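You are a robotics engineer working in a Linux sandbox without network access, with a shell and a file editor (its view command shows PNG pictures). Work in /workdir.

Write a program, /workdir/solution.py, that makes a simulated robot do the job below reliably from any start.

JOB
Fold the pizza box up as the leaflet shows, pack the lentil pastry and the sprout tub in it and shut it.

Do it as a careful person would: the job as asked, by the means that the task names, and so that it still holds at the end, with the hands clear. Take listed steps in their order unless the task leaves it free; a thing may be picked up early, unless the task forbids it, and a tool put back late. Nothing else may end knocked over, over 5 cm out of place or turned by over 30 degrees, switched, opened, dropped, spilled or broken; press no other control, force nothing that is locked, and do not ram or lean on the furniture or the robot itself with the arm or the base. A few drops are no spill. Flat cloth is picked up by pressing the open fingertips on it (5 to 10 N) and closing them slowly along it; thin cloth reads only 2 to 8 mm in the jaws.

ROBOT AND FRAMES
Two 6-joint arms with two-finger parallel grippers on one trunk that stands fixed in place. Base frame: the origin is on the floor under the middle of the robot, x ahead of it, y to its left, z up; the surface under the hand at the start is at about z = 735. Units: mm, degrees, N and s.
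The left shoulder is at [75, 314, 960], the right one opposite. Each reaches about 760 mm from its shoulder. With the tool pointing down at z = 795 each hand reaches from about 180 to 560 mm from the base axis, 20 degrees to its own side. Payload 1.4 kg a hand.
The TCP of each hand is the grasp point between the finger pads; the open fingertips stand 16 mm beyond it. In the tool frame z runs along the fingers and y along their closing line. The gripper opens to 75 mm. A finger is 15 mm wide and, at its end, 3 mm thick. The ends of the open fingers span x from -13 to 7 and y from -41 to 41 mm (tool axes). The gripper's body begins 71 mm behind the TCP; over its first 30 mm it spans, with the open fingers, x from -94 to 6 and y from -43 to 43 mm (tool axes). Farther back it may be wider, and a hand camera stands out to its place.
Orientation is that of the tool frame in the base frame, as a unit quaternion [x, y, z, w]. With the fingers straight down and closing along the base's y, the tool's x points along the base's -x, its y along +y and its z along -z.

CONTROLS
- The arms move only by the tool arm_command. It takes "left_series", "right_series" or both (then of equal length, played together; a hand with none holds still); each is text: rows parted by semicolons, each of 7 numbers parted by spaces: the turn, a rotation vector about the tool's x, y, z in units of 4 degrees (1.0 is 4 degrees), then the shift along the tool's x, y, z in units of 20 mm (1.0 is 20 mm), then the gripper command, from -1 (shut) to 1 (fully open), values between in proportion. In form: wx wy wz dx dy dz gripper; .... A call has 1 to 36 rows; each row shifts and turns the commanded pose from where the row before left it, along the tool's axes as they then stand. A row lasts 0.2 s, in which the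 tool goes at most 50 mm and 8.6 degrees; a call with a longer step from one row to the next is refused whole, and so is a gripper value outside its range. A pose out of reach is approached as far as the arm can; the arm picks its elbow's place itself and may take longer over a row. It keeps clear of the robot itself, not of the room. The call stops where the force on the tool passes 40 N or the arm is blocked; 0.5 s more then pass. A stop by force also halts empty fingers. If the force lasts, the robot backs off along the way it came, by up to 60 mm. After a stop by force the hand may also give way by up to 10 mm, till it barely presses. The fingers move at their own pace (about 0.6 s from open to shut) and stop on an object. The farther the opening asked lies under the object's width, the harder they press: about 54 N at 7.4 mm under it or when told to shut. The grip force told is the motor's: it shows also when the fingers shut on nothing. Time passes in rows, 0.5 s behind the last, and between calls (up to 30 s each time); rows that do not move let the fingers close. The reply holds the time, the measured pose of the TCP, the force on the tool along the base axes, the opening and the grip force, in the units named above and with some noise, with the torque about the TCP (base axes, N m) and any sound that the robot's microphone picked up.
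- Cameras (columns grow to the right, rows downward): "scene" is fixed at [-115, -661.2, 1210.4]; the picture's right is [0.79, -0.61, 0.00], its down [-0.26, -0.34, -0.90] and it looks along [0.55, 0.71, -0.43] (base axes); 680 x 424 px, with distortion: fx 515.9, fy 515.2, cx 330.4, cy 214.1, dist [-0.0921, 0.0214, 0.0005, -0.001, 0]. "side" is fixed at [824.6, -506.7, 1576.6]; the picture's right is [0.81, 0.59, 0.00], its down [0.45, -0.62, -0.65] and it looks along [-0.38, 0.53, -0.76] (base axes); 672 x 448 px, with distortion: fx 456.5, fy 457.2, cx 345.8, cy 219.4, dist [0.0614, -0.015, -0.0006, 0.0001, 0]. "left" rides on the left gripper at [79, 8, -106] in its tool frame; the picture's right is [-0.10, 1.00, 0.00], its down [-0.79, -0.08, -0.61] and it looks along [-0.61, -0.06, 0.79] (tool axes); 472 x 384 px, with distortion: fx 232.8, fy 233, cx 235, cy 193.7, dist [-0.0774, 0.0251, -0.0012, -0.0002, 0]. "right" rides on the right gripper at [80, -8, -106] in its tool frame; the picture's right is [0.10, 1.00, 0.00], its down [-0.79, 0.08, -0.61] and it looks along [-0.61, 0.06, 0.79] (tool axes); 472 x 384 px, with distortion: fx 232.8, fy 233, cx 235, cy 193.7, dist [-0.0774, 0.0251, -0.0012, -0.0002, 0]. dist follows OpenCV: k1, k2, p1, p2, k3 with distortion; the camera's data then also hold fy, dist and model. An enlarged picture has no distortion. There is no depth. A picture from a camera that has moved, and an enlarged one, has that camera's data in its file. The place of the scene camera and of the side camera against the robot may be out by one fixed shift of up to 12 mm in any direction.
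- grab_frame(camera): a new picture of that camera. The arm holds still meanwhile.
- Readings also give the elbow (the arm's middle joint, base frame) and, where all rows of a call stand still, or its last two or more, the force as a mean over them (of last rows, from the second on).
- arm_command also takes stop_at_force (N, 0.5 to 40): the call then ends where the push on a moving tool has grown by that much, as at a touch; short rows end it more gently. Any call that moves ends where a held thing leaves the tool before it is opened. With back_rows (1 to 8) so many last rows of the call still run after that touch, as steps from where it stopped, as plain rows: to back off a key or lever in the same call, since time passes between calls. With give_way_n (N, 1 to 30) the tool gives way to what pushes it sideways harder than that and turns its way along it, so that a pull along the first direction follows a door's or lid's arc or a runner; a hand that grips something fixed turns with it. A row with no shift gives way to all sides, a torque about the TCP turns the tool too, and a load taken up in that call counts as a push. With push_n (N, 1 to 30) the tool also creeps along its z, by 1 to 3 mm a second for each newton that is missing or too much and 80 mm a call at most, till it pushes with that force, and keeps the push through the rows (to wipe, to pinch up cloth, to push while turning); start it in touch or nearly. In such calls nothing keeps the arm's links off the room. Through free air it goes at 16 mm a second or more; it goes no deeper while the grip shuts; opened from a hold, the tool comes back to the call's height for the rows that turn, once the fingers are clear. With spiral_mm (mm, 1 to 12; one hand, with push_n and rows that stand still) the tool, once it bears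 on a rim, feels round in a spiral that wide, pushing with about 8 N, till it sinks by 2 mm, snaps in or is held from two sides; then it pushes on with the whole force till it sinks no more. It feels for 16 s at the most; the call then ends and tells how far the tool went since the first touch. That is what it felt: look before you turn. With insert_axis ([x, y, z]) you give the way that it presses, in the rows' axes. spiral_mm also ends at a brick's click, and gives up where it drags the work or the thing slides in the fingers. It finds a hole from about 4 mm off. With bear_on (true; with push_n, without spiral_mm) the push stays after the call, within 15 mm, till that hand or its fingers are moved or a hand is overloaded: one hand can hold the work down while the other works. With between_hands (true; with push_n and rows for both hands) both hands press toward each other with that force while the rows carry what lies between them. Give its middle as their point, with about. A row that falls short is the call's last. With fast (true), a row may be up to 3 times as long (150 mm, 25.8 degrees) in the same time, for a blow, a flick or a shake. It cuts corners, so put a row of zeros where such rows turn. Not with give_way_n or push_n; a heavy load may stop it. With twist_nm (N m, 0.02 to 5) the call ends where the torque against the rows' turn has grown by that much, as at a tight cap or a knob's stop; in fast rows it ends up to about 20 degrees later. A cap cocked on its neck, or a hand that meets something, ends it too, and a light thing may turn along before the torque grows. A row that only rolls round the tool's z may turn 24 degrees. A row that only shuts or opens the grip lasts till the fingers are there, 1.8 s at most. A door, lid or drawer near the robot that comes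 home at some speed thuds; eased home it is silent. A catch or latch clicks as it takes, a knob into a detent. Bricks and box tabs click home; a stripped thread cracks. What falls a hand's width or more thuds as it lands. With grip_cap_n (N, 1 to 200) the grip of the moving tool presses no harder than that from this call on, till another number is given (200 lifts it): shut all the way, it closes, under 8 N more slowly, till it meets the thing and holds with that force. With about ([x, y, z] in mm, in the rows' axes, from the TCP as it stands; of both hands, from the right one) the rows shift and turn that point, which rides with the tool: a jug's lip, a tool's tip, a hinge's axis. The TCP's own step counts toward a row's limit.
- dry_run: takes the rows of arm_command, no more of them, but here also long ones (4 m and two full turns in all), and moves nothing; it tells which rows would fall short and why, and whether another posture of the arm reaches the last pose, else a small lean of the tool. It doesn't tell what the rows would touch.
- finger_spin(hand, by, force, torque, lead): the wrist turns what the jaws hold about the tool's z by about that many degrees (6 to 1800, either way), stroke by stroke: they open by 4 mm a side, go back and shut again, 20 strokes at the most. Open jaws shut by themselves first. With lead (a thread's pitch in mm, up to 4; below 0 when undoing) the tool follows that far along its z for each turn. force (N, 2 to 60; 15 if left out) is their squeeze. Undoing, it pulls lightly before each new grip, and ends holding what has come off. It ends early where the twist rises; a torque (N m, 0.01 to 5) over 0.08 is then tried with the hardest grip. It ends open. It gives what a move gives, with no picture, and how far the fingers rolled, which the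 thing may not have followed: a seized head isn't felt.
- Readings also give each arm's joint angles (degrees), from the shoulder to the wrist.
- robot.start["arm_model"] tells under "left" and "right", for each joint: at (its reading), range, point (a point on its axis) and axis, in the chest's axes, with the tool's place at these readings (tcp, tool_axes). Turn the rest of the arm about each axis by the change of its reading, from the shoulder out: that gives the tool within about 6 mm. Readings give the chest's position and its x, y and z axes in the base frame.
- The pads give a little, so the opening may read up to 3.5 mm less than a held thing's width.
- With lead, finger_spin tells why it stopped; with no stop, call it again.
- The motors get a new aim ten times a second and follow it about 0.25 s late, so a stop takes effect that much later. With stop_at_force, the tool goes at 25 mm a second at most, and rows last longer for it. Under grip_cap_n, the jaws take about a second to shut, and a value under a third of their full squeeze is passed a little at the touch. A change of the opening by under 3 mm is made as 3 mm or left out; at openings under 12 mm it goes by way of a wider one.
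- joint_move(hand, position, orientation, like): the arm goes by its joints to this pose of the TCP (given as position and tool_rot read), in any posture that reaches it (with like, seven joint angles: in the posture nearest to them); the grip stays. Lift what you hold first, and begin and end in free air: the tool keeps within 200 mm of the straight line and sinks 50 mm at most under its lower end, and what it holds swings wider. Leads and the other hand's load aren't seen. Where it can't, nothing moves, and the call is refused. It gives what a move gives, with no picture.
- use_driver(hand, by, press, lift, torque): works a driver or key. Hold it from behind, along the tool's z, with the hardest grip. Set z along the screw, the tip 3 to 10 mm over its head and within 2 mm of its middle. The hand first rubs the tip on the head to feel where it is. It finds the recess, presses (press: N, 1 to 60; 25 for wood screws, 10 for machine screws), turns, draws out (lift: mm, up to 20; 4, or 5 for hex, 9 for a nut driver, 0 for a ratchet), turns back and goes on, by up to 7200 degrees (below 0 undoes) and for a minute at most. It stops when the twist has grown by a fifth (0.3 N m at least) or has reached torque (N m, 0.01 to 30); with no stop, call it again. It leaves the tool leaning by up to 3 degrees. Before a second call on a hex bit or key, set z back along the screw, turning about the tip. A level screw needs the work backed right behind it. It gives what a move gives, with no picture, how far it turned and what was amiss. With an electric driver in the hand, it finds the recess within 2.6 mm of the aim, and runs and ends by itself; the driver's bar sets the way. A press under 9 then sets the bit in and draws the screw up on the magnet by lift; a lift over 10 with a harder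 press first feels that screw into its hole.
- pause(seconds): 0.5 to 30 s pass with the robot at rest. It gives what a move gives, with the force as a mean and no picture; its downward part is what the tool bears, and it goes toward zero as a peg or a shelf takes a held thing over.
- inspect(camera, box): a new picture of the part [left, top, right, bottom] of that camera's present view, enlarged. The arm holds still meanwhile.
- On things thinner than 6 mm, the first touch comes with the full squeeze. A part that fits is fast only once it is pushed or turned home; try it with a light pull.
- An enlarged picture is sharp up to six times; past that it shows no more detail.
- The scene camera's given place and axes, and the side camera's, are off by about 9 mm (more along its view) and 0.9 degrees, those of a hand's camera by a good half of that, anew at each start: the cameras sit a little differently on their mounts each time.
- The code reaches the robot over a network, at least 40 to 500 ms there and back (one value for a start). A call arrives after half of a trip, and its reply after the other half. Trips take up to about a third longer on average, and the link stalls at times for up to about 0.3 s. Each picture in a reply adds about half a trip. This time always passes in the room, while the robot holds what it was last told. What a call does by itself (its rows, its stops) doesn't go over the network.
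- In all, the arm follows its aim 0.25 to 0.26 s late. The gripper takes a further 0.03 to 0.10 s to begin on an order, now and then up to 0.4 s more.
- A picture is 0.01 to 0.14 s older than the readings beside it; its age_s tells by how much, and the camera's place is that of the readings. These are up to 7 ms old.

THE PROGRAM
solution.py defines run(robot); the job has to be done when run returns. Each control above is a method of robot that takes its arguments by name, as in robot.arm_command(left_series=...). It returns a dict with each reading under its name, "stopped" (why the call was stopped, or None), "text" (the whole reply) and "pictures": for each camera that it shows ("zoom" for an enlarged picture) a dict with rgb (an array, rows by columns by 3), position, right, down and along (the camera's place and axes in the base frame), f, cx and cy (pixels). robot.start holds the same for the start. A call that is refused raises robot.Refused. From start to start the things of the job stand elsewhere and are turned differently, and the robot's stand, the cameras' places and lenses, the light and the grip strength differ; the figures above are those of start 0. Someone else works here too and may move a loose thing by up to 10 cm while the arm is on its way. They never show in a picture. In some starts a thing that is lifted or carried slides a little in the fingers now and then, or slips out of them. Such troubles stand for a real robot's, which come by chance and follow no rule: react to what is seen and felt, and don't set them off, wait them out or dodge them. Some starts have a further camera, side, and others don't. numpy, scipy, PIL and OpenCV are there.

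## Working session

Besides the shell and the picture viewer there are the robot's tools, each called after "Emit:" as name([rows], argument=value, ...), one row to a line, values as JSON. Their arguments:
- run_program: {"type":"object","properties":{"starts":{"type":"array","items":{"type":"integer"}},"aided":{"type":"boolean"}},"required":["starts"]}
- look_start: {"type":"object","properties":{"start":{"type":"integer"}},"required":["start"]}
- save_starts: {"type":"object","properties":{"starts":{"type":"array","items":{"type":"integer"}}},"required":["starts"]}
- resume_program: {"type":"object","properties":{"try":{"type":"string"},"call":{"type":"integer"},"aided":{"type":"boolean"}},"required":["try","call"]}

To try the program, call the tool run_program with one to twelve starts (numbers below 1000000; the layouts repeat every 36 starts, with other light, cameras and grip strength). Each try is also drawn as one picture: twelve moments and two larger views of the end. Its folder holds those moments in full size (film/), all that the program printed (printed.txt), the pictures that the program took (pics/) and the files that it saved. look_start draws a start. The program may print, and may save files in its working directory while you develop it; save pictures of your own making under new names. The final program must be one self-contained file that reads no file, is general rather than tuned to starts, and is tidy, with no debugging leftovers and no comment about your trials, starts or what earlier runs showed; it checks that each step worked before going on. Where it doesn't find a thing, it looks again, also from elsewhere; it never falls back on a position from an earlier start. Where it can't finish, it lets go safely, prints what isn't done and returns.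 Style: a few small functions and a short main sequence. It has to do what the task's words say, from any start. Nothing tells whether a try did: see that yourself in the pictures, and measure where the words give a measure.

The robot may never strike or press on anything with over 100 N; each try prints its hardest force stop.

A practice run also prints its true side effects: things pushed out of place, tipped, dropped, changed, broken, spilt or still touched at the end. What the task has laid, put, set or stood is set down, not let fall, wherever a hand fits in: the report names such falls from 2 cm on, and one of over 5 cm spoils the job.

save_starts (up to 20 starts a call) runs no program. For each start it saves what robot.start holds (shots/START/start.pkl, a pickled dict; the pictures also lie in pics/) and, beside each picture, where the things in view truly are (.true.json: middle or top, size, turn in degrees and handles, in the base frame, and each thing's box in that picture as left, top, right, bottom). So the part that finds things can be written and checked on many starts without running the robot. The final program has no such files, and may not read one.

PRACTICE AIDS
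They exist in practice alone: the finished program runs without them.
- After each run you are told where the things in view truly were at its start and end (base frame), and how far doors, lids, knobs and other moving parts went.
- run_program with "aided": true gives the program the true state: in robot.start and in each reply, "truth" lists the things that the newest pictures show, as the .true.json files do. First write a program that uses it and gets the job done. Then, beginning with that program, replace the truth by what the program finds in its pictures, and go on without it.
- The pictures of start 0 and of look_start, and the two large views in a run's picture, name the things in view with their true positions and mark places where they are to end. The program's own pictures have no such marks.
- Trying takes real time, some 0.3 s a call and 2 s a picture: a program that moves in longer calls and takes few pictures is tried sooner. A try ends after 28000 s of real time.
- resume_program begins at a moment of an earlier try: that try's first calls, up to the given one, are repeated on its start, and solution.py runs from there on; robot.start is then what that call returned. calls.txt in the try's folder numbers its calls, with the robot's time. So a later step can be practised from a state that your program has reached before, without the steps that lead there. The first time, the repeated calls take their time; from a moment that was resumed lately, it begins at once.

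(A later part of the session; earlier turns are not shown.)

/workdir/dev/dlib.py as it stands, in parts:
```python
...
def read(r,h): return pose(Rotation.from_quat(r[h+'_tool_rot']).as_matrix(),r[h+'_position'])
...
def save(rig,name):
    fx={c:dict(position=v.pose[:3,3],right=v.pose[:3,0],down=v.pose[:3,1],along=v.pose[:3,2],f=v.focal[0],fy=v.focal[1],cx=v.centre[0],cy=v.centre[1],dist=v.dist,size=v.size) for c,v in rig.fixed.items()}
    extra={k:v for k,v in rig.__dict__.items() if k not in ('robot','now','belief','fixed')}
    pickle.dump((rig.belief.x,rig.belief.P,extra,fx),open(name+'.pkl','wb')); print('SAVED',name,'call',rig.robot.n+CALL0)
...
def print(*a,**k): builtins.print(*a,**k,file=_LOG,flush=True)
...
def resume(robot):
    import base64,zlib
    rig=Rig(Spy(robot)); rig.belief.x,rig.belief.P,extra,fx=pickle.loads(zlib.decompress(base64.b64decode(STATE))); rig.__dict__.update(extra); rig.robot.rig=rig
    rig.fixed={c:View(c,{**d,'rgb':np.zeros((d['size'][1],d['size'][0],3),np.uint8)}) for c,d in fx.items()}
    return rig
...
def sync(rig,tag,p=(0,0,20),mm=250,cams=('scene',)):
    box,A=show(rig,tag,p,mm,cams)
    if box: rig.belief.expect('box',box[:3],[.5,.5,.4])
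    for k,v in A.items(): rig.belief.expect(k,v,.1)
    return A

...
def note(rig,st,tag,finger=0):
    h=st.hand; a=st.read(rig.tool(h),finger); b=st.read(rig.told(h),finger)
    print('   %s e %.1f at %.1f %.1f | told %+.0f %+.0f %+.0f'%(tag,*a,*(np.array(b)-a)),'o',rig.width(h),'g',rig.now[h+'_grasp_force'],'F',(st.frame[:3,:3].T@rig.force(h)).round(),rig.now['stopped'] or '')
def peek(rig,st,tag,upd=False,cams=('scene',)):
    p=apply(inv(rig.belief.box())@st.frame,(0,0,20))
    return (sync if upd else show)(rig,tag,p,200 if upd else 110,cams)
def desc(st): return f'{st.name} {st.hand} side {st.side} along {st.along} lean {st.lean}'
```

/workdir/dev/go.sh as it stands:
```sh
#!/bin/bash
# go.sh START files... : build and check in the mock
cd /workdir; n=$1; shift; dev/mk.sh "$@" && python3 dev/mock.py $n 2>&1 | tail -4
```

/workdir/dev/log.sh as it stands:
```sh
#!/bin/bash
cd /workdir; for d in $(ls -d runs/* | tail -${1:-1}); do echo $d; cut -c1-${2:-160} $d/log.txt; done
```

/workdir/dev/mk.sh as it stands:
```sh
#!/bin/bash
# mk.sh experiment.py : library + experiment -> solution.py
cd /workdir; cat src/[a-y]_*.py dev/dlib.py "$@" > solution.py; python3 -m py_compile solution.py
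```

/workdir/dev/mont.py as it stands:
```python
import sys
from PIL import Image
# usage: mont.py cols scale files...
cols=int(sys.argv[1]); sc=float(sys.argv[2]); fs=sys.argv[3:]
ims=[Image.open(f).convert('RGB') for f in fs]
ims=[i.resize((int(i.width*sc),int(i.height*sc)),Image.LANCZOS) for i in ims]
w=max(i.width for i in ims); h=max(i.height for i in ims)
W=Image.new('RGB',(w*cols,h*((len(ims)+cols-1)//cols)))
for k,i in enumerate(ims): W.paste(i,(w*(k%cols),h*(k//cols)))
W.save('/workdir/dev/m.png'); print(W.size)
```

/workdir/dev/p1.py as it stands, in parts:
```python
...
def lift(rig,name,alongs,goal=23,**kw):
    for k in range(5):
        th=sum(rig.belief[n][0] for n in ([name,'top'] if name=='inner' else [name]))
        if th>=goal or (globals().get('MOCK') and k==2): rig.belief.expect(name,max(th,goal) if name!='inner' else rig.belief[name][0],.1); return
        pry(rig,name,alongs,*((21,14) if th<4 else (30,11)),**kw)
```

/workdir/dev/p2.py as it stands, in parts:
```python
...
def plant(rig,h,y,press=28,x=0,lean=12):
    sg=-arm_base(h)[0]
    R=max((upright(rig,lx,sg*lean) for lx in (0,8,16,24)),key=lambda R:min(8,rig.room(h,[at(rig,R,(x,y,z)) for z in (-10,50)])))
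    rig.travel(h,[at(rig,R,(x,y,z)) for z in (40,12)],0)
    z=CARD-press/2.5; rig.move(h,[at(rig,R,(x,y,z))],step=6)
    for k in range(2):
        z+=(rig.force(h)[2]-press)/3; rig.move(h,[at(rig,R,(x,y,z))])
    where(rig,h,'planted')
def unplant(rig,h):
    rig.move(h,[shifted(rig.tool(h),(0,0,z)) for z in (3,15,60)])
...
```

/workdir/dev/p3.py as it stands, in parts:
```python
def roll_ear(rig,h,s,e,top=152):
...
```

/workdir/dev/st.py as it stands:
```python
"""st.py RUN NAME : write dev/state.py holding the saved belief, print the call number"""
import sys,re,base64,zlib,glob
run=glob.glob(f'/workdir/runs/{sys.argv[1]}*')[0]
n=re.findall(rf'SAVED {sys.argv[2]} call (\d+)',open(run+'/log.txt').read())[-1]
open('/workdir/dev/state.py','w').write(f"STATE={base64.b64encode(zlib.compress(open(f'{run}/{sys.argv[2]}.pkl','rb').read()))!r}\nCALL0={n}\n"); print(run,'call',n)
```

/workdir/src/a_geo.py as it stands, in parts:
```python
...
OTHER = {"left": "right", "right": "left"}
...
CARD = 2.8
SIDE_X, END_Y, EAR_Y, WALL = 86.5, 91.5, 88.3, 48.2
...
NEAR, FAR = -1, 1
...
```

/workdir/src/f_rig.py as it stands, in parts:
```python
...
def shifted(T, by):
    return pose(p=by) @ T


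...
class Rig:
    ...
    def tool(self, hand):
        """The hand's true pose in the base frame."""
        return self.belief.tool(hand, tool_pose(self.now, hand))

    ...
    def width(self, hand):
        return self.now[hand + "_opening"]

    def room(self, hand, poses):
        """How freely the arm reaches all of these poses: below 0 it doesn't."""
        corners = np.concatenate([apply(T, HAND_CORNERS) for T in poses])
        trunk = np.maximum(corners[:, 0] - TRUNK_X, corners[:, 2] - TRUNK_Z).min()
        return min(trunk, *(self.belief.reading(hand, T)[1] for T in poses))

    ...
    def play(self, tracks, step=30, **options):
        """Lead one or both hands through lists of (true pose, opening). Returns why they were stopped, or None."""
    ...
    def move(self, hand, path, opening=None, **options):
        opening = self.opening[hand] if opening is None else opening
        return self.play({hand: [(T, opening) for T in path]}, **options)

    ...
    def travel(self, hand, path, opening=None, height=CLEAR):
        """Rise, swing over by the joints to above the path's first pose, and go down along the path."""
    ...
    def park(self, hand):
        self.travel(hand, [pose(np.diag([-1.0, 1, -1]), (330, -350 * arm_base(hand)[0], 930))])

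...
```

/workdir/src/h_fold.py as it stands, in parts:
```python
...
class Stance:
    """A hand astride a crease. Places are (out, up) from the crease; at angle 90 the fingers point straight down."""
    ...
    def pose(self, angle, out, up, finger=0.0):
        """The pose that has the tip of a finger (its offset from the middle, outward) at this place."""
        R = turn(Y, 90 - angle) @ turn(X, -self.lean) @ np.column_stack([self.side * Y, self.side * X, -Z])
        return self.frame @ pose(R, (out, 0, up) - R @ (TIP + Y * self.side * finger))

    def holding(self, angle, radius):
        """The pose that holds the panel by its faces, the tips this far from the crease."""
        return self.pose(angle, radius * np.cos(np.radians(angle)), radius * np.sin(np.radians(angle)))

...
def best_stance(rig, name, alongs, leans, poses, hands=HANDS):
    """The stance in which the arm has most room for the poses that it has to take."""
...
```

```bash
cd /workdir; dev/log.sh 1 170
```

```text
runs/035_start32
start [396, -94, -11, 737, 0] {'far': 81, 'near': 77}
swing far right side -1 along -50 lean -10 from 81 room [25, 41, 38]
   astride depth 28 e 81.1 at 9.8 18.5 | told +0 -1 +1 o 18.4 g 0.2 F [0. 0. 1.] 
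   gripped e 81.2 at 1.2 18.5 | told +0 +1 +2 o 2.2 g 56.8 F [-3. -2.  2.] 
  gripped [396, -93, -11, 737, 0] {'far': 81, 'near': 77}
   top r 19 e 142.0 at -12.4 12.4 | told +0 -1 -2 o 2.2 g 56.8 F [0. 2. 6.] 
  top [400, -91, -10, 737, 0] {'far': 140, 'far back ear': -5, 'near': 77, 'far front ear': -5}
  slid [371, -61, 3, 736, 0] {'far': 81, 'near': 77}
  rest [371, -61, 3, 736, 0] {'far': 81, 'near': 77}
SAVED slid call 187
   planted right tip [ -2.6 -53.7  -1.4] told [ -0. -55. -13.] F [ 2.  -8.7 24.6] open 0.0  
ear near front ear left side 1 along -116.69999999999999 lean 75 e0 19 room 9
   # 24 stopped in row 3 (right hand): the force on the tool passed its limit at 40 N (the readings are from after the stop); the commanded pose is now the measured one
   gripped e 18.8 at 34.7 5.0 | told +0 +0 +0 o 2.2 g 57.0 F [ 1. -1.  2.] stopped in row 3 (right hand): the force on the tool passed its limit at 40 N (the readings are
   # 25 left hand out of reach, approached as far as the arm can: row 26 (row 26: the arm would meet the other arm; short by 3.0 mm and 4.0 degrees)
   top e 125.3 at -19.1 28.0 | told +27 -12 -12 o 2.2 g 56.5 F [ 2.  0. -0.] 
  top [370, -57, 2, 737, 0] {'near front ear': 124, 'near': 86, 'far': 81}
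  rest [369, -58, 2, 736, 0] {'near front ear': 59, 'far': 81, 'near': 81}
ear far front ear left side 1 along 116.69999999999999 lean -90 e0 -1 room 22
   gripped e -0.9 at 35.4 0.8 | told +0 -0 -1 o 2.2 g 57.4 F [-1.  0. -0.] 
   top e 151.4 at -31.4 18.5 | told +1 +0 -2 o 1.8 g 56.7 F [-5.  1. -6.] 
  top [369, -58, 2, 736, 0] {'far front ear': 150, 'far': 85, 'near': 81, 'near front ear': 59}
  rest [369, -58, 3, 736, 0] {'far front ear': 79, 'far': 84, 'near': 81, 'near front ear': 59}
   planted left tip [-2.1 52.7 -2. ] told [ -0.   55.  -14.8] F [-4.2  9.6 28.4] open 0.0  
ear near back ear right side -1 along -116.69999999999999 lean -90 e0 -1 room 13
   gripped e -0.7 at 35.7 -2.8 | told -0 -1 +2 o 1.8 g 56.8 F [-0. -1.  1.] 
   top e 151.3 at -31.7 18.9 | told +1 +1 -2 o 1.8 g 56.9 F [-0. -4.  1.] 
  top [370, -60, 3, 736, 0] {'near back ear': 151, 'near': 85, 'far front ear': 67, 'near front ear': 59, 'far': 84}
  rest [370, -60, 3, 736, 0] {'near back ear': 79, 'far front ear': 67, 'near front ear': 59, 'far': 85, 'near': 81}
ear far back ear right side -1 along 116.69999999999999 lean 90 e0 -1 room 25
   gripped e -1.0 at 34.2 0.2 | told +0 +1 -1 o 1.8 g 56.4 F [-0.  1. -1.] 
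   top e 151.5 at -29.0 17.5 | told +0 -2 -1 o 1.8 g 57.0 F [1. 2. 1.] 
  top [370, -61, 3, 736, 0] {'far back ear': 152, 'far': 85, 'far front ear': 62, 'near front ear': 59, 'near': 81, 'near back ear': 79}
  rest [370, -61, 3, 736, 0] {'far back ear': 80, 'far front ear': 61, 'near front ear': 59, 'far': 85, 'near': 81, 'near back ear': 79}
end [370, -61, 3, 736, 0] {'near back ear': 79, 'far back ear': 80, 'near': 81, 'near front ear': 59}
SAVED ears call 261
```

```bash
cd /workdir; cat > dev/p4.py <<'EOF'
def u(a): return np.array([np.cos(np.radians(a)),np.sin(np.radians(a))])
def lead(rig,h,track,chunk=3,log=None):
    off=np.zeros(3)
    for i in range(0,len(track),chunk):
        part=track[i:i+chunk]
        rig.play({h:[(shifted(T,off),o) for T,o in part]},step=10)
        off=np.clip(off+.8*(part[-1][0][:3,3]-rig.tool(h)[:3,3]),-20,20)
        if log: log(i+len(part)-1)
        if rig.now['stopped']: break
    return off
def roll_front(rig,h='left'):
    a0=(rig.belief['top'][0]+rig.belief['inner'][0])/2
    def P(f,a,r): return WALL*u(f)+6.7*u(f+a)+r*u(f+2*a)+CARD/2*u(f+2*a-90)
    keys=[(f,a0+(30-a0)*f/90,32-f/25,50+f*.28,0,-3) for f in np.linspace(0,90,9)]
    keys+=[(90,38,29,75,22,-3),(90,45,30,75,42,-2),(90,52,32,75,42,-1),(90,60,33,76,36,0),(90,68,34,80,30,0),(90,76,36,85,22,0)]
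    def track(st): return [(st.pose(e,*P(f,a,r),-o/2+d),o) for f,a,r,e,o,d in keys]
    st=best_stance(rig,'front',(0,),range(-30,31,10),lambda s:[T for T,_ in track(s)],(h,)); K=track(st)
    print('front',desc(st),'room %.0f'%rig.room(h,[T for T,_ in K]))
    out,up=P(0,a0,32); up=4.5
    rig.travel(h,[st.pose(50,out+25,30,-3),st.pose(50,out+22,up,-3),st.pose(50,out,up,-3)],0); note(rig,st,'under',-3)
    def log(i): note(rig,st,'key %d want %s'%(i+1,P(*keys[i+1][:3]).round()),-rig.width(h)/2+keys[i+1][5]); peek(rig,st,'    ',cams=('scene','side'))
    lead(rig,h,K[1:],2,log)
    T=st.pose(90,-3.4,12)
    rig.play({h:[(T,16),(T,0),(T,0)]},step=6); note(rig,st,'pinched'); peek(rig,st,'    ',cams=('scene','side'))
    rig.play({h:[(T,30),(T,30),(shifted(T,Z*70),30)]})
EOF
cat > dev/e18.py <<'EOF'
def run(robot):
    rig=resume(robot); sync(rig,'start',cams=('scene','side'))
    for e,holder,y in ((-1,'left',165),(1,'right',-220)):
        plant(rig,holder,y,press=18)
        for s in (NEAR,FAR): roll_ear(rig,OTHER[holder],s,e)
        unplant(rig,holder); rig.park(holder)
    sync(rig,'ears',cams=('scene','side')); save(rig,'ears')
    lift(rig,'inner',(-15,0,15),length=45.3,hands=('left',)); save(rig,'pried')
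    rig.park('left'); plant(rig,'right',-30,press=25,lean=20); save(rig,'held')
    roll_front(rig); unplant(rig,'right'); rig.park('right'); rig.park('left'); sync(rig,'end',cams=('scene','side')); save(rig,'front')
EOF
python3 dev/st.py 035 slid; dev/go.sh 32 dev/state.py dev/p[1-4].py dev/e18.py; grep -E "^(ear|swing|pry|front)" /tmp/mock/log.txt | cut -c1-150
```

```text
/workdir/runs/035_start32 call 187
mock ok 129 calls 181 s
ear near back ear right side -1 along -116.69999999999999 lean -90 e0 -1 room 14
ear far back ear right side -1 along 116.69999999999999 lean 90 e0 -1 room 25
ear near front ear left side 1 along -116.69999999999999 lean 75 e0 19 room 9
ear far front ear left side 1 along 116.69999999999999 lean -90 e0 -1 room 21
ears None {}
pry inner left side 1 along 0 lean 0 from 0 room 29
pry inner left side 1 along 0 lean 0 from 0 room 29
front front left side 1 along 0 lean 0 room 46
```

Emit:
resume_program(try="035_start32", call=187, aided=true)

```text
start 32: the program crashed; ended at 497 s after 167 calls; force stops 0; side effects: pie box is still touched; pie box inner is still touched; picture: runs/036_start32/film.png
truly, at the start (base frame, mm): pizza box middle [417.0, -25.0, 736.0], turned 175.0 degrees; lentil pastry middle [325.0, 228.0, 749.0], turned -87.0 degrees; pizza box inside top [417.0, -26.0, 738.0], turned 175.0 degrees; sprout tub middle [452.0, 219.0, 752.0], turned -93.0 degrees; pizza box right back ear middle [297.0, -129.0, 736.0], turned to 0.0 degrees (shut 90.0, open 0.0); pizza box right side middle [307.0, -14.0, 736.0], turned to 0.0 degrees (shut 90.0, open 0.0); pizza box back wall middle [407.0, -140.0, 736.0], turned to -0.0 degrees (shut 90.0, open 0.0); pizza box right lid wing middle [296.0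, -244.0, 736.0], turned to 0.0 degrees (shut 90.0, open 0.0); pizza box right front ear middle [318.0, 102.0, 736.0], turned to -0.0 degrees (shut 90.0, open 0.0); pizza box inner wall middle [433.0, 145.0, 736.0], turned to 0.0 degrees (shut 90.0, open 0.0); pizza box lid middle [396.0, -250.0, 736.0], turned to 0.0 degrees (shut 90.0, open 0.0); pizza box front wall middle [428.0, 91.0, 736.0], turned to -0.0 degrees (shut 90.0, open 0.0); pizza box wall top middle [431.0, 118.0, 736.0], turned to -0.0 degrees (shut 90.0, open 0.0); pizza box left back ear middle [517.0, -150.0, 736.0], turned to 0.0 degrees (shut 90.0, open 0.0); pizza box left side middle [528.0, -35.0, 736.0], turned to 0.0 degrees (shut 90.0, open 0.0); pizza box left lid wing middle [496.0, -263.0, 736.0], turned to 0.0 degrees (shut 90.0, open 0.0)
truly, at the end (base frame, mm): pizza box middle [380.0, -70.0, 736.0], turned -175.0 degrees; lentil pastry middle [325.0, 228.0, 749.0], turned -87.0 degrees; pizza box inside top [380.0, -72.0, 738.0], turned -175.0 degrees; sprout tub middle [452.0, 219.0, 752.0], turned -93.0 degrees; pizza box inner wall middle [367.0, 99.0, 742.0], turned to 8.8 degrees (shut 90.0, open 0.0); pizza box wall top middle [369.0, 73.0, 737.0], turned to 3.7 degrees (shut 90.0, open 0.0); pizza box back wall middle [389.0, -186.0, 736.0], turned to 0.1 degrees (shut 90.0, open 0.0); pizza box front wall middle [371.0, 45.0, 736.0], turned to -0.1 degrees (shut 90.0, open 0.0); pizza box left back ear middle [450.0, -158.0, 763.0], turned to 78.8 degrees (shut 90.0, open 0.0); pizza box right back ear middle [324.0, -169.0, 764.0], turned to 78.4 degrees (shut 90.0, open 0.0); pizza box left side middle [469.0, -63.0, 760.0], turned to 83.8 degrees (shut 90.0, open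 0.0); pizza box right side middle [290.0, -77.0, 760.0], turned to 81.1 degrees (shut 90.0, open 0.0); pizza box left front ear middle [435.0, 34.0, 763.0], turned to 66.4 degrees (shut 90.0, open 0.0); pizza box right front ear middle [311.0, 19.0, 765.0], turned to 78.5 degrees (shut 90.0, open 0.0); pizza box lid middle [398.0, -296.0, 737.0], turned to -0.1 degrees (shut 90.0, open 0.0); pizza box right lid wing middle [298.0, -307.0, 737.0], turned to 0.2 degrees (shut 90.0, open 0.0)
truly, parts that move: pizza box right back ear turns from 90 (shut) to 0 (open) degrees: 0 at the start, -1.1 to 150.7 on the way, 78.4 at the end; pizza box right side turns from 90 (shut) to 0 (open) degrees: 0 at the start, 0 to 85.4 on the way, 81.1 at the end; pizza box back wall turns from 90 (shut) to 0 (open) degrees: -0 at the start, -2.5 to 1.2 on the way, 0.1 at the end; pizza box right lid wing turns from 90 (shut) to 0 (open) degrees: 0 at the start, 0 to 0.2 on the way, 0.2 at the end; pizza box right front ear turns from 90 (shut) to 0 (open) degrees: -0 at the start, -1.1 to 151 on the way, 78.5 at the end; pizza box inner wall turns from 90 (shut) to 0 (open) degrees: 0 at the start, 0 to 31.7 on the way, 8.8 at the end; pizza box lid turns from 90 (shut) to 0 (open) degrees: 0 at the start, -0.1 to 2 on the way, -0.1 at the end; pizza box front wall turns from 90 (shut) to 0 (open) degrees: -0 at the start, -5.2 to 1.5 on the way, -0.1 at the end
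Traceback (most recent call last):
  File "solution.py", line 843, in run
    roll_front(rig); unplant(rig,'right'); rig.park('right'); rig.park('left'); sync(rig,'end',cams=('scene','side')); save(rig,'front')
    ~~~~~~~~~~^^^^^
  File "solution.py", line 828, in roll_front
    rig.travel(h,[st.pose(50,out+25,30,-3),st.pose(50,out+22,up,-3),st.pose(50,out,up,-3)],0); note(rig,st,'under',-3)
    ~~~~~~~~~~^^^^^^^^^^^^^^^^^^^^^^^^^^^^^^^^^^^^^^^^^^^^^^^^^^^^^^^^^^^^^^^^^^^^^^^^^^^^^^^
  File "solution.py", line 538, in travel
    self.go(hand, path[1:], step=10)
    ~~~~~~~^^^^^^^^^^^^^^^^^^^^^^^^^
  File "solution.py", line 518, in go
    raise Trouble(f"the {hand} hand did not get where it has to go")
<run_path>.Trouble: the left hand did not get where it has to go
```

```bash
cd /workdir; dev/log.sh 1 260 | sed "s/'near back ear': [0-9]*, //; s/'far back ear': [0-9]*,\?//; s/'//g"
```

```text
runs/036_start32
start [371, -61, 3, 736, 0] {far: 81, near: 77}
   planted left tip [ -0.4 163.8  -1.6] told [  0.  165.   -6.5] F [ 2.4  2.  16.2] open 0.0  
ear near back ear right side -1 along -116.69999999999999 lean -90 e0 -1 room 14
   gripped e -0.6 at 36.9 -4.5 | told -0 -2 +4 o 2.2 g 57.3 F [-1. -2.  1.] 
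   top e 150.8 at -32.9 18.1 | told +1 +2 -2 o 2.2 g 56.4 F [ -3. -10.  -2.] 
  top [371, -62, 3, 738, 1] {inner: 3, front: -5, near: 84, far: 81}
  rest [371, -62, 3, 737, 0] {near: 81, far: 81}
ear far back ear right side -1 along 116.69999999999999 lean 90 e0 -1 room 25
   gripped e -1.0 at 35.1 0.6 | told +0 -0 -1 o 2.2 g 57.2 F [-1.  1. -3.] 
   top e 151.4 at -30.3 18.6 | told +1 -1 -2 o 1.8 g 56.8 F [ 0. -1.  5.] 
  top [371, -62, 3, 737, 0] { far: 84, near: 81}
  rest [371, -62, 3, 737, 0] { far: 84, near: 81}
   planted right tip [  -2.1 -219.9   -0.8] told [   0.  -220.    -7.8] F [ 0.9 -1.8 16.5] open 0.0  
ear near front ear left side 1 along -116.69999999999999 lean 75 e0 19 room 9
   gripped e 19.0 at 33.7 7.0 | told -0 -1 +4 o 2.2 g 32.2 F [ 3.  1. -2.] 
   top e 150.2 at -34.5 13.9 | told +2 +4 +3 o 2.2 g 31.8 F [ 1.  2. -2.] 
  top [368, -62, 3, 737, 1] {near front ear: 151, near: 85, back: -2,  near back ear: 79}
  rest [368, -62, 3, 737, 0] {near front ear: 79, near: 81,  near back ear: 79}
ear far front ear left side 1 along 116.69999999999999 lean -90 e0 -1 room 20
   gripped e -0.5 at 34.5 0.7 | told -0 +0 -1 o 2.2 g 56.8 F [2. 1. 3.] 
   top e 152.0 at -31.1 18.4 | told +0 +0 -2 o 1.8 g 56.7 F [ 6. -0.  6.] 
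  top [368, -62, 3, 737, 0] {far front ear: 151, far: 85, near front ear: 79, }
  rest [368, -62, 3, 737, 0] {far front ear: 79, far: 84, near front ear: 79, }
ears [368, -61, 3, 737, 0] {far front ear: 79, far: 84, near front ear: 79, near: 81,  near back ear: 79}
SAVED ears call 261
pry inner left side 1 along 0 lean 0 from 1 room 29
   closed e 87.6 at -18.6 -5.1 | told +1 -2 -9 o 64.4 g 9.2 F [ 4. -3. 26.] 
   tilt e 95.6 at -19.6 -4.6 | told -1 -6 -10 o 63.7 g 14.3 F [ 5. -4. 25.] 
   tilt e 98.4 at -19.2 -4.5 | told -1 -8 -12 o 63.4 g 12.9 F [ 5. -4. 27.] 
   tilt e 103.4 at -19.2 -4.7 | told -2 -11 -13 o 63.0 g 9.7 F [ 4. -3. 26.] 
   tilt e 107.8 at -18.6 -4.7 | told -3 -13 -14 o 61.6 g 11.2 F [ 3. -3. 27.] 
   tilt e 112.4 at -12.4 -3.1 | told -4 -19 -16 o 54.4 g 7.6 F [ 2. -4. 26.] 
  top [368, -60, 3, 737, 0] {inner: 16, top: 16, far front ear: 90, near front ear: 79, far: 85, near: 81, }
  rest [368, -60, 3, 737, 0] {top: 3, far front ear: 79, near front ear: 79, far: 84, near: 81, near back ear: 79}
pry inner left side 1 along 0 lean 0 from 4 room 26
   closed e 87.7 at -20.5 -3.1 | told +1 +0 -11 o 64.1 g 14.4 F [ 6. -1. 22.] 
   tilt e 95.6 at -19.8 -3.8 | told -1 -5 -12 o 63.4 g 12.0 F [ 5. -4. 25.] 
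   tilt e 98.5 at -19.9 -4.1 | told -1 -8 -14 o 63.4 g 10.7 F [ 6. -4. 27.] 
   tilt e 103.7 at -19.2 -3.7 | told -2 -10 -15 o 61.6 g 11.1 F [ 4. -4. 26.] 
   tilt e 107.5 at -19.2 -3.5 | told -3 -13 -16 o 61.2 g 8.7 F [ 4. -3. 26.] 
   tilt e 113.2 at -7.0 -1.7 | told -5 -22 -17 o 47.9 g 9.6 F [ 1. -8. 20.] 
  top [367, -60, 3, 737, 0] {inner: 18, top: 14, far front ear: 89, near front ear: 79, far: 86, near: 81, near back ear: 79}
  rest [368, -61, 4, 737, 0] {inner: 3, top: 2, far front ear: 79, near front ear: 79, far: 84, near: 81, near back ear: 79}
pry inner left side 1 along 0 lean 0 from 5 room 14
   closed e 87.3 at -23.1 -3.3 | told +1 +1 -12 o 67.3 g 18.7 F [ 7. -2. 23.] 
   tilt e 95.8 at -22.6 -3.8 | told +0 -3 -12 o 66.2 g 9.6 F [ 4. -5. 25.] 
   tilt e 101.3 at -22.2 -3.8 | told -1 -7 -14 o 65.2 g 10.3 F [ 1. -5. 27.] 
   tilt e 105.4 at -22.5 -3.4 | told -1 -9 -15 o 64.4 g 10.2 F [ 0. -5. 26.] 
   tilt e 111.4 at -19.2 -2.3 | told -3 -14 -17 o 59.4 g 5.4 F [ 2. -2. 25.] 
   tilt e 116.7 at -13.9 -1.1 | told -4 -19 -19 o 49.0 g 0.1 F [ 5.  2. 21.] 
   # 117 stopped in row 1 (left hand): the held thing left the tool; the commanded pose is now the measured one
   tilt e 116.6 at -5.6 2.6 | told +0 +0 +0 o 27.4 g 0.0 F [5. 3. 2.] stopped in row 1 (left hand): the held thing left the tool; the commanded pose is now the measured one
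  top [372, -64, 6, 736, 0] {top: 5, inner: 5, near front ear: 79, far front ear: 87, far: 86, near: 81,  near back ear: 79}
  rest [376, -69, 4, 737, 0] {inner: 5, top: 5, near front ear: 79, far front ear: 79, near: 81, far: 84, near back ear: 79}
pry inner left side 1 along -15 lean 0 from 11 room 8
   closed e 87.2 at -20.2 -2.6 | told +1 -1 -12 o 64.1 g 13.7 F [ 6. -1. 25.] 
   tilt e 95.7 at -19.8 -2.9 | told -0 -6 -14 o 63.4 g 9.3 F [ 5. -2. 25.] 
   tilt e 101.6 at -17.4 -2.5 | told -2 -10 -15 o 59.8 g 6.7 F [ 4. -1. 26.] 
   tilt e 107.5 at -6.0 -2.2 | told -4 -20 -15 o 47.5 g 10.7 F [ 5. -0. 23.] 
   # 131 stopped in row 1 (left hand): the held thing left the tool; the commanded pose is now the measured one
   tilt e 113.0 at 2.5 5.1 | told +0 +0 +0 o 42.5 g 2.3 F [ 1. -2.  6.] stopped in row 1 (left hand): the held thing left the tool; the commanded pose is now the measured one
  top [374, -70, 5, 737, 0] {inner: 10, top: 9, near front ear: 79, far front ear: 73, near: 81, far: 90, near back ear: 78}
  rest [380, -73, 5, 737, 0] {inner: 7, top: 4, near front ear: 78, far front ear: 72, near: 81, far: 84, near back ear: 78}
pry inner left side 1 along -15 lean 0 from 11 room 8
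   closed e 86.8 at -22.5 -2.3 | told +1 +1 -11 o 66.2 g 7.4 F [ 5. -4. 21.] 
   tilt e 96.3 at -20.6 -2.1 | told +0 -5 -13 o 63.7 g 10.3 F [ 3. -1. 24.] 
   tilt e 101.6 at -16.3 -2.5 | told -2 -11 -14 o 59.0 g 10.6 F [ 4. -2. 25.] 
   tilt e 106.6 at -11.2 -2.5 | told -3 -18 -16 o 53.3 g 6.9 F [ 3. -3. 24.] 
   tilt e 111.7 at -6.9 -1.9 | told -5 -25 -18 o 48.2 g 15.2 F [ 2. -3. 22.] 
   tilt e 115.9 at -6.9 -2.0 | told -6 -30 -21 o 47.5 g 12.9 F [ 4. -2. 23.] 
   tilt e 120.9 at -7.3 -1.4 | told -7 -32 -23 o 47.2 g 11.3 F [ 5. -1. 20.] 
  top [380, -73, 5, 737, 0] {inner: 32, top: 16, near front ear: 78, far front ear: 66, near: 81, far: 84, }
  rest [380, -71, 5, 737, 0] {inner: 10, top: 5, near front ear: 78, far front ear: 66, near: 81, far: 84, near back ear: 78}
SAVED pried call 338
   planted right tip [ -2.9 -28.5  -1.2] told [  0.  -30.  -13.9] F [-1.  -7.3 22.2] open 0.0  
SAVED held call 347
front front left side 1 along 0 lean 0 room 45
```

```bash
cd /workdir; python3 - <<'EOF'
s=open('dev/p4.py').read()
s=s.replace("rig.travel(h,[st.pose(50,out+25,30,-3),st.pose(50,out+22,up,-3),st.pose(50,out,up,-3)],0);","rig.travel(h,[st.pose(50,out+25,30,-3),st.pose(50,out+22,up,-3)],0); rig.move(h,[st.pose(50,out,up+2,-3)],step=8);")
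open('dev/p4.py','w').write(s)
EOF
cat > dev/e19.py <<'EOF'
def run(robot):
    rig=resume(robot); sync(rig,'start',cams=('scene','side'))
    roll_front(rig); unplant(rig,'right'); rig.park('right'); rig.park('left'); sync(rig,'end',cams=('scene','side')); save(rig,'front')
EOF
python3 dev/st.py 036 held; dev/go.sh 32 dev/state.py dev/p[1-4].py dev/e19.py
cat > dev/log.sh <<'EOF'
#!/bin/bash
cd /workdir; for d in $(ls -d runs/* | tail -${1:-1}); do echo $d; sed "s/'//g; s/near /n/g; s/far /f/g; s/front ear/FE/g; s/back ear/BE/g; s/: /:/g; s/, /,/g; s/; the commanded pose.*//" $d/log.txt | cut -c1-${2:-160}; done
EOF
```

```text
/workdir/runs/036_start32 call 347
mock ok 38 calls 31 s
```

Emit:
resume_program(try="036_start32", call=347, aided=true)

```text
start 32: the program ran to its end; ended at 525 s after 41 calls; force stops 0; side effects: none; picture: runs/037_start32/film.png
truly, at the start (base frame, mm): pizza box middle [417.0, -25.0, 736.0], turned 175.0 degrees; lentil pastry middle [325.0, 228.0, 749.0], turned -87.0 degrees; pizza box inside top [417.0, -26.0, 738.0], turned 175.0 degrees; sprout tub middle [452.0, 219.0, 752.0], turned -93.0 degrees; pizza box right back ear middle [297.0, -129.0, 736.0], turned to 0.0 degrees (shut 90.0, open 0.0); pizza box right side middle [307.0, -14.0, 736.0], turned to 0.0 degrees (shut 90.0, open 0.0); pizza box back wall middle [407.0, -140.0, 736.0], turned to -0.0 degrees (shut 90.0, open 0.0); pizza box right lid wing middle [296.0, -244.0, 736.0], turned to 0.0 degrees (shut 90.0, open 0.0); pizza box right front ear middle [318.0, 102.0, 736.0], turned to -0.0 degrees (shut 90.0, open 0.0); pizza box inner wall middle [433.0, 145.0, 736.0], turned to 0.0 degrees (shut 90.0, open 0.0); pizza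 box lid middle [396.0, -250.0, 736.0], turned to 0.0 degrees (shut 90.0, open 0.0); pizza box front wall middle [428.0, 91.0, 736.0], turned to -0.0 degrees (shut 90.0, open 0.0); pizza box wall top middle [431.0, 118.0, 736.0], turned to -0.0 degrees (shut 90.0, open 0.0); pizza box left back ear middle [517.0, -150.0, 736.0], turned to 0.0 degrees (shut 90.0, open 0.0); pizza box left side middle [528.0, -35.0, 736.0], turned to 0.0 degrees (shut 90.0, open 0.0); pizza box left lid wing middle [496.0, -263.0, 736.0], turned to 0.0 degrees (shut 90.0, open 0.0)
truly, at the end (base frame, mm): pizza box middle [380.0, -67.0, 736.0], turned -176.0 degrees; lentil pastry middle [325.0, 228.0, 749.0], turned -87.0 degrees; pizza box inside top [380.0, -69.0, 738.0], turned -176.0 degrees; sprout tub middle [452.0, 219.0, 752.0], turned -93.0 degrees; pizza box right lid wing middle [297.0, -304.0, 737.0], turned to 0.2 degrees (shut 90.0, open 0.0); pizza box lid flap middle [405.0, -399.0, 737.0], turned to 0.1 degrees (shut 90.0, open 0.0); pizza box lid middle [397.0, -293.0, 737.0], turned to -0.3 degrees (shut 90.0, open 0.0); pizza box right back ear middle [323.0, -166.0, 764.0], turned to 78.4 degrees (shut 90.0, open 0.0); pizza box left lid wing middle [498.0, -288.0, 737.0], turned to 0.4 degrees (shut 90.0, open 0.0); pizza box back wall middle [389.0, -183.0, 737.0], turned to 0.2 degrees (shut 90.0, open 0.0); pizza box left back ear middle [450.0, -156.0, 763.0], turned to 78.7 degrees (shut 90.0, open 0.0); pizza box right side middle [290.0, -74.0, 760.0], turned to 81.2 degrees (shut 90.0, open 0.0); pizza box wall top middle [371.0, 56.0, 777.0], turned to 9.3 degrees (shut 90.0, open 0.0); pizza box inner wall middle [371.0, 45.0, 799.0], turned to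 63.9 degrees (shut 90.0, open 0.0); pizza box front wall middle [372.0, 39.0, 755.0], turned to 50.4 degrees (shut 90.0, open 0.0); pizza box left side middle [469.0, -61.0, 761.0], turned to 83.7 degrees (shut 90.0, open 0.0)
truly, parts that move: pizza box right back ear turns from 90 (shut) to 0 (open) degrees: 0 at the start, -1.1 to 150.7 on the way, 78.4 at the end; pizza box right side turns from 90 (shut) to 0 (open) degrees: 0 at the start, 0 to 85.4 on the way, 81.2 at the end; pizza box back wall turns from 90 (shut) to 0 (open) degrees: -0 at the start, -2.5 to 1.2 on the way, 0.2 at the end; pizza box right lid wing turns from 90 (shut) to 0 (open) degrees: 0 at the start, 0 to 0.2 on the way, 0.2 at the end; pizza box right front ear turns from 90 (shut) to 0 (open) degrees: -0 at the start, -1 to 151 on the way, 80.1 at the end; pizza box inner wall turns from 90 (shut) to 0 (open) degrees: 0 at the start, 0 to 116.2 on the way, 63.9 at the end; pizza box lid turns from 90 (shut) to 0 (open) degrees: 0 at the start, -0.4 to 2 on the way, -0.3 at the end; pizza box front wall turns from 90 (shut) to 0 (open) degrees: -0 at the start, -5.2 to 91.6 on the way, 50.4 at the end
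```

```bash
cd /workdir; dev/log.sh 1 200
```

```text
runs/037_start32
start [380,-71,5,736,0] {fBE:79,nBE:78,far:84,near:81,nFE:78,fFE:66,top:5,inner:10}
front front left side 1 along 0 lean 0 room 45
   under e 52.2 at 95.4 2.0 | told -2 -9 +5 o 0.0 g 39.3 F [8. 3. 4.] 
   key 2 want [72. 45.] e 57.9 at 78.5 40.8 | told -2 -7 +4 o 0.0 g 39.3 F [ 5.  2. -0.] 
     [380,-70,5,736,0] {inner:25,top:18,front:10,fBE:79,nBE:78,far:84,near:81,fFE:66,nFE:78}
   key 4 want [42. 70.] e 64.2 at 44.3 68.9 | told -2 -7 +4 o 0.0 g 39.5 F [ 1. -4.  1.] 
     [380,-70,5,736,0] {inner:28,top:22,front:36,nBE:78,fBE:79,fFE:70,near:81,far:78,nFE:78}
   key 6 want [ 7. 78.] e 69.4 at 5.7 81.0 | told -1 -6 +1 o 0.0 g 38.8 F [5. 5. 2.] 
     [380,-70,5,736,0] {inner:24,top:18,front:68,nBE:78,fBE:79,nFE:84,fFE:83,near:78,far:76}
   key 8 want [-27.  69.] e 75.7 at -28.9 73.1 | told -0 -4 -3 o 0.0 g 39.2 F [6. 5. 5.] 
     [380,-70,5,736,0] {inner:28,top:20,front:92,nBE:78,fBE:79,fFE:95,nFE:96,near:78,far:76}
   key 10 want [-35.  54.] e 74.6 at -37.2 57.7 | told +0 -2 -5 o 41.8 g 0.1 F [ 1. -2.  7.] 
     [380,-70,5,736,0] {top:19,inner:62,front:92,fFE:95,nFE:96,nBE:78,fBE:79,near:78,far:78}
   key 12 want [-35.  36.] e 75.0 at -35.2 45.7 | told +1 -2 -14 o 35.6 g 0.1 F [ 8. -1. 21.] 
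     [380,-70,5,736,0] {top:16,inner:83,front:91,fFE:94,nFE:94,nBE:78,fBE:79,near:80,far:80}
   key 14 want [-25.  19.] e 83.3 at -26.5 29.2 | told +2 -4 -22 o 28.8 g 38.1 F [ 9. -2. 35.] 
     [380,-70,5,736,0] {top:13,inner:106,front:90,fFE:91,nFE:91,nBE:78,fBE:79,near:82,far:82}
   pinched e 87.8 at -7.8 31.1 | told +2 +4 -19 o 20.9 g 41.1 F [ 1. -4. 28.] 
     [380,-70,5,736,0] {top:20,inner:116,front:90,fFE:90,nFE:90,nBE:78,fBE:79,near:84,far:84}
end [380,-67,4,736,0] {nBE:78,fBE:79,near:81,top:9,inner:64,front:50,far:84}
SAVED front call 388
```

```bash
cd /workdir; f=($(ls runs/037_start32/pics/*.png)); echo ${#f[@]}; python3 dev/mont.py 2 0.8 ${f[10]} ${f[11]} ${f[12]} ${f[13]} ${f[16]} ${f[17]}
```

```text
20
(1088, 1074)
```

View /workdir/dev/m.png

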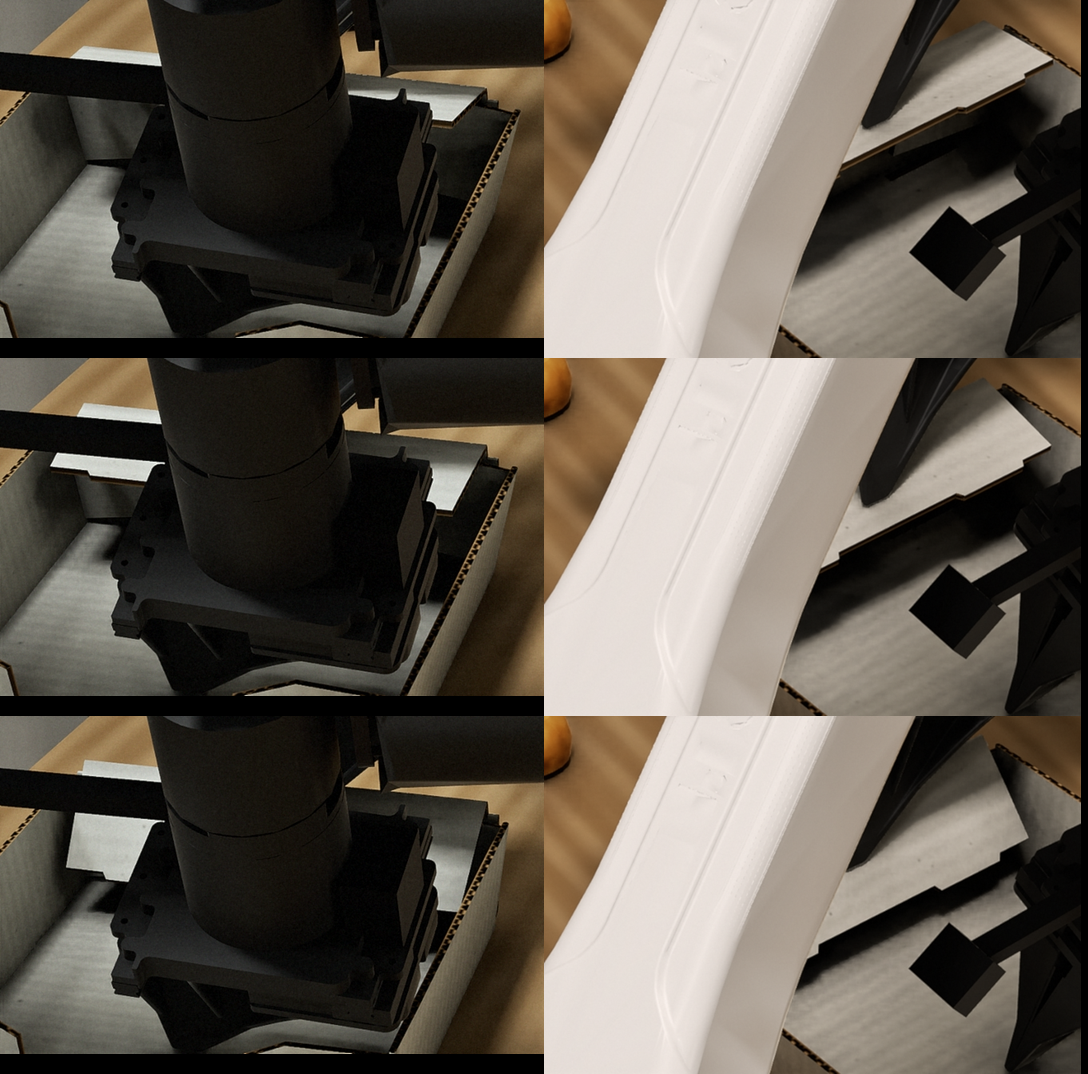

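```bash
cd /workdir; cat > dev/e19.py <<'EOF'
def run(robot):
    rig=resume(robot); sync(rig,'start',cams=('scene','side'))
    st=Stance(rig.belief,'top','left',1,0,0); h='left'
    T=lambda e,r: st.holding(e,r)
    # one finger under the flap, lift it, then close on it
    rig.travel(h,[st.pose(50,80,30,12),st.pose(50,62,4.5,12)],30); rig.move(h,[st.pose(50,38,6.5,12)],step=8)
    rig.play({h:[(st.pose(50,*(30*u(a)),o/2),o) for a,o in ((20,30),(30,22),(40,12),(50,0),(50,0))]}); note(rig,st,'gripped'); peek(rig,st,'  ',cams=('scene','side'))
    unplant(rig,'right'); rig.park('right')
    for e in (70,90,110,130):
        rig.move(h,[shifted(T(e,28),(0,0,0))],step=10); note(rig,st,'e'); peek(rig,st,'  ',cams=('scene','side'))
    rig.move(h,[T(e,28) for e in (110,90,65)]); rig.play({h:[(T(65,28),25)]*2+[(T(65,80),25)]}); sync(rig,'rest',cams=('scene','side'))
    rig.park('left'); plant(rig,'right',-30,press=25,lean=20); save(rig,'held')
EOF
python3 dev/st.py 036 held; dev/go.sh 32 dev/state.py dev/p[1-4].py dev/e19.py
```

```text
/workdir/runs/036_start32 call 347
mock ok 36 calls 37 s
```

Emit:
resume_program(try="036_start32", call=347, aided=true)

```text
start 32: the program ran to its end; ended at 530 s after 41 calls; force stops 0; side effects: pie box is still touched; picture: runs/038_start32/film.png
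truly, at the start (base frame, mm): pizza box middle [417.0, -25.0, 736.0], turned 175.0 degrees; lentil pastry middle [325.0, 228.0, 749.0], turned -87.0 degrees; pizza box inside top [417.0, -26.0, 738.0], turned 175.0 degrees; sprout tub middle [452.0, 219.0, 752.0], turned -93.0 degrees; pizza box right back ear middle [297.0, -129.0, 736.0], turned to 0.0 degrees (shut 90.0, open 0.0); pizza box right side middle [307.0, -14.0, 736.0], turned to 0.0 degrees (shut 90.0, open 0.0); pizza box back wall middle [407.0, -140.0, 736.0], turned to -0.0 degrees (shut 90.0, open 0.0); pizza box right lid wing middle [296.0, -244.0, 736.0], turned to 0.0 degrees (shut 90.0, open 0.0); pizza box right front ear middle [318.0, 102.0, 736.0], turned to -0.0 degrees (shut 90.0, open 0.0); pizza box inner wall middle [433.0, 145.0, 736.0], turned to 0.0 degrees (shut 90.0, open 0.0); pizza box lid middle [396.0, -250.0, 736.0], turned to 0.0 degrees (shut 90.0, open 0.0); pizza box front wall middle [428.0, 91.0, 736.0], turned to -0.0 degrees (shut 90.0, open 0.0); pizza box wall top middle [431.0, 118.0, 736.0], turned to -0.0 degrees (shut 90.0, open 0.0); pizza box left back ear middle [517.0, -150.0, 736.0], turned to 0.0 degrees (shut 90.0, open 0.0); pizza box left side middle [528.0, -35.0, 736.0], turned to 0.0 degrees (shut 90.0, open 0.0); pizza box left lid wing middle [496.0, -263.0, 736.0], turned to 0.0 degrees (shut 90.0, open 0.0)
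truly, at the end (base frame, mm): pizza box middle [388.0, -76.0, 736.0], turned -176.0 degrees; lentil pastry middle [325.0, 228.0, 749.0], turned -87.0 degrees; pizza box inside top [389.0, -78.0, 738.0], turned -176.0 degrees; sprout tub middle [452.0, 219.0, 752.0], turned -93.0 degrees; pizza box back wall middle [397.0, -192.0, 736.0], turned to 0.1 degrees (shut 90.0, open 0.0); pizza box left back ear middle [458.0, -165.0, 763.0], turned to 78.7 degrees (shut 90.0, open 0.0); pizza box right back ear middle [332.0, -175.0, 764.0], turned to 78.4 degrees (shut 90.0, open 0.0); pizza box left side middle [477.0, -69.0, 760.0], turned to 83.7 degrees (shut 90.0, open 0.0); pizza box right side middle [298.0, -83.0, 760.0], turned to 81.0 degrees (shut 90.0, open 0.0); pizza box right front ear middle [319.0, 13.0, 765.0], turned to 78.4 degrees (shut 90.0, open 0.0); pizza box left front ear middle [443.0, 28.0, 763.0], turned to 66.4 degrees (shut 90.0, open 0.0); pizza box front wall middle [379.0, 39.0, 737.0], turned to 0.9 degrees (shut 90.0, open 0.0); pizza box wall top middle [377.0, 66.0, 738.0], turned to 8.8 degrees (shut 90.0, open 0.0); pizza box lid middle [406.0, -302.0, 737.0], turned to -0.1 degrees (shut 90.0, open 0.0); pizza box inner wall middle [376.0, 82.0, 758.0], turned to 47.3 degrees (shut 90.0, open 0.0); pizza box left lid wing middle [507.0, -297.0, 737.0], turned to 0.4 degrees (shut 90.0, open 0.0)
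truly, parts that move: pizza box right back ear turns from 90 (shut) to 0 (open) degrees: 0 at the start, 0 to 78.4 on the way, 78.4 at the end; pizza box right side turns from 90 (shut) to 0 (open) degrees: 0 at the start, 0 to 81.1 on the way, 81 at the end; pizza box back wall turns from 90 (shut) to 0 (open) degrees: -0 at the start, -0 to 0.4 on the way, 0.1 at the end; pizza box right lid wing turns from 90 (shut) to 0 (open) degrees: 0 at the start, 0 to 0.2 on the way, 0.2 at the end; pizza box right front ear turns from 90 (shut) to 0 (open) degrees: -0 at the start, -0 to 78.5 on the way, 78.4 at the end; pizza box inner wall turns from 90 (shut) to 0 (open) degrees: 0 at the start, 0 to 105.2 on the way, 47.3 at the end; pizza box lid turns from 90 (shut) to 0 (open) degrees: 0 at the start, -0.1 to 0.2 on the way, -0.1 at the end; pizza box front wall turns from 90 (shut) to 0 (open) degrees: -0 at the start, -0.2 to 7.9 on the way, 0.9 at the end
```

```bash
cd /workdir; dev/log.sh 1 200
```

```text
runs/038_start32
start [380,-71,5,736,0] {fBE:79,nBE:78,far:84,near:81,nFE:78,fFE:66,top:5,inner:10}
   gripped e 50.4 at 22.0 21.2 | told -0 -3 +2 o 2.2 g 57.7 F [ 1. -1.  0.] 
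   [380,-68,5,736,0] {inner:26,top:19,front:6,fBE:79,nBE:78,fFE:66,far:84,near:81,nFE:78}
   e e 69.1 at 8.6 28.2 | told +1 +1 -2 o 2.2 g 57.2 F [2. 2. 1.] 
   [381,-75,4,736,0] {inner:38,top:22,front:8,fFE:66,nFE:78,far:84,near:81,nBE:78}
   e e 89.8 at 1.1 28.7 | told +0 -1 -1 o 2.2 g 57.1 F [3. 3. 3.] 
   [380,-75,4,736,0] {inner:61,top:23,front:6,fFE:66,nFE:78,far:84,near:81,nBE:78,fBE:79}
   e e 110.2 at -7.3 27.4 | told -0 -2 -1 o 2.2 g 57.3 F [7. 5. 2.] 
   [381,-75,4,737,0] {inner:82,top:22,front:5,fFE:66,nFE:78,far:84,near:81,fBE:79,nBE:78}
   # 25 left hand out of reach,approached as fas the arm can:row 3 (row 3:joint 4 at its end (1 is at the shoulder); short by 8.0 mm and 6.0 degrees)
   e e 120.3 at -18.2 20.4 | told +10 +9 +1 o 2.2 g 57.5 F [15. 10.  7.] 
   [381,-83,2,737,0] {inner:105,top:15,fFE:66,nFE:78,far:84,near:81,fBE:79,nBE:78}
rest [388,-76,4,736,0] {inner:47,top:9,fFE:66,nFE:78,far:84,near:81,nBE:78}
   planted right tip [ -2.4 -27.6  -0.9] told [  0.  -30.  -12.8] F [-0.7 -7.3 20.1] open 0.0  
SAVED held call 388
```

```bash
cd /workdir; python3 - <<'EOF'
s=open('dev/p4.py').read()
i=s.index("    def P(f,a,r)"); j=s.index("    st=best_stance")
s=s[:i]+'''    def P(f,t,i,r): return WALL*u(f)+6.7*u(f+t)+r*u(f+t+i)+CARD/2*u(f+t+i-90)
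    keys=[(0,a0,a0,32,50,0,-3),(10,16,16,28,52,0,-3),(25,18,18,22,55,0,-3),(40,18,16,17,60,0,-3),(55,18,14,13,65,0,-3),(72,18,14,12,70,0,-3),(90,20,14,12,75,0,-3),
          (92,35,14,12,75,0,-3),(92,50,14,12,75,14,-3),(92,65,14,12,75,28,-2),(92,80,14,12,75,38,-2),(91,92,14,15,75,38,-1),(90,95,20,24,75,38,0),(90,95,35,30,76,38,0),(90,95,50,33,80,32,0),(90,92,65,35,84,26,0),(90,90,72,36,87,20,0)]
    def track(st): return [(st.pose(e,*P(f,t,i,r),-o/2+d),o) for f,t,i,r,e,o,d in keys]
'''+s[j:]
s=s.replace("P(0,a0,32)","P(0,a0,a0,32)").replace("P(*keys[i+1][:3])","P(*keys[i+1][:4])").replace("keys[i+1][5]","keys[i+1][6]")
open('dev/p4.py','w').write(s)
EOF
cat > dev/e19.py <<'EOF'
def run(robot):
    rig=resume(robot); sync(rig,'start',cams=('scene','side'))
    roll_front(rig); unplant(rig,'right'); rig.park('right'); rig.park('left'); sync(rig,'end',cams=('scene','side')); save(rig,'front')
EOF
python3 dev/st.py 036 held; dev/go.sh 32 dev/state.py dev/p[1-4].py dev/e19.py
```

```text
/workdir/runs/036_start32 call 347
mock ok 41 calls 31 s
```

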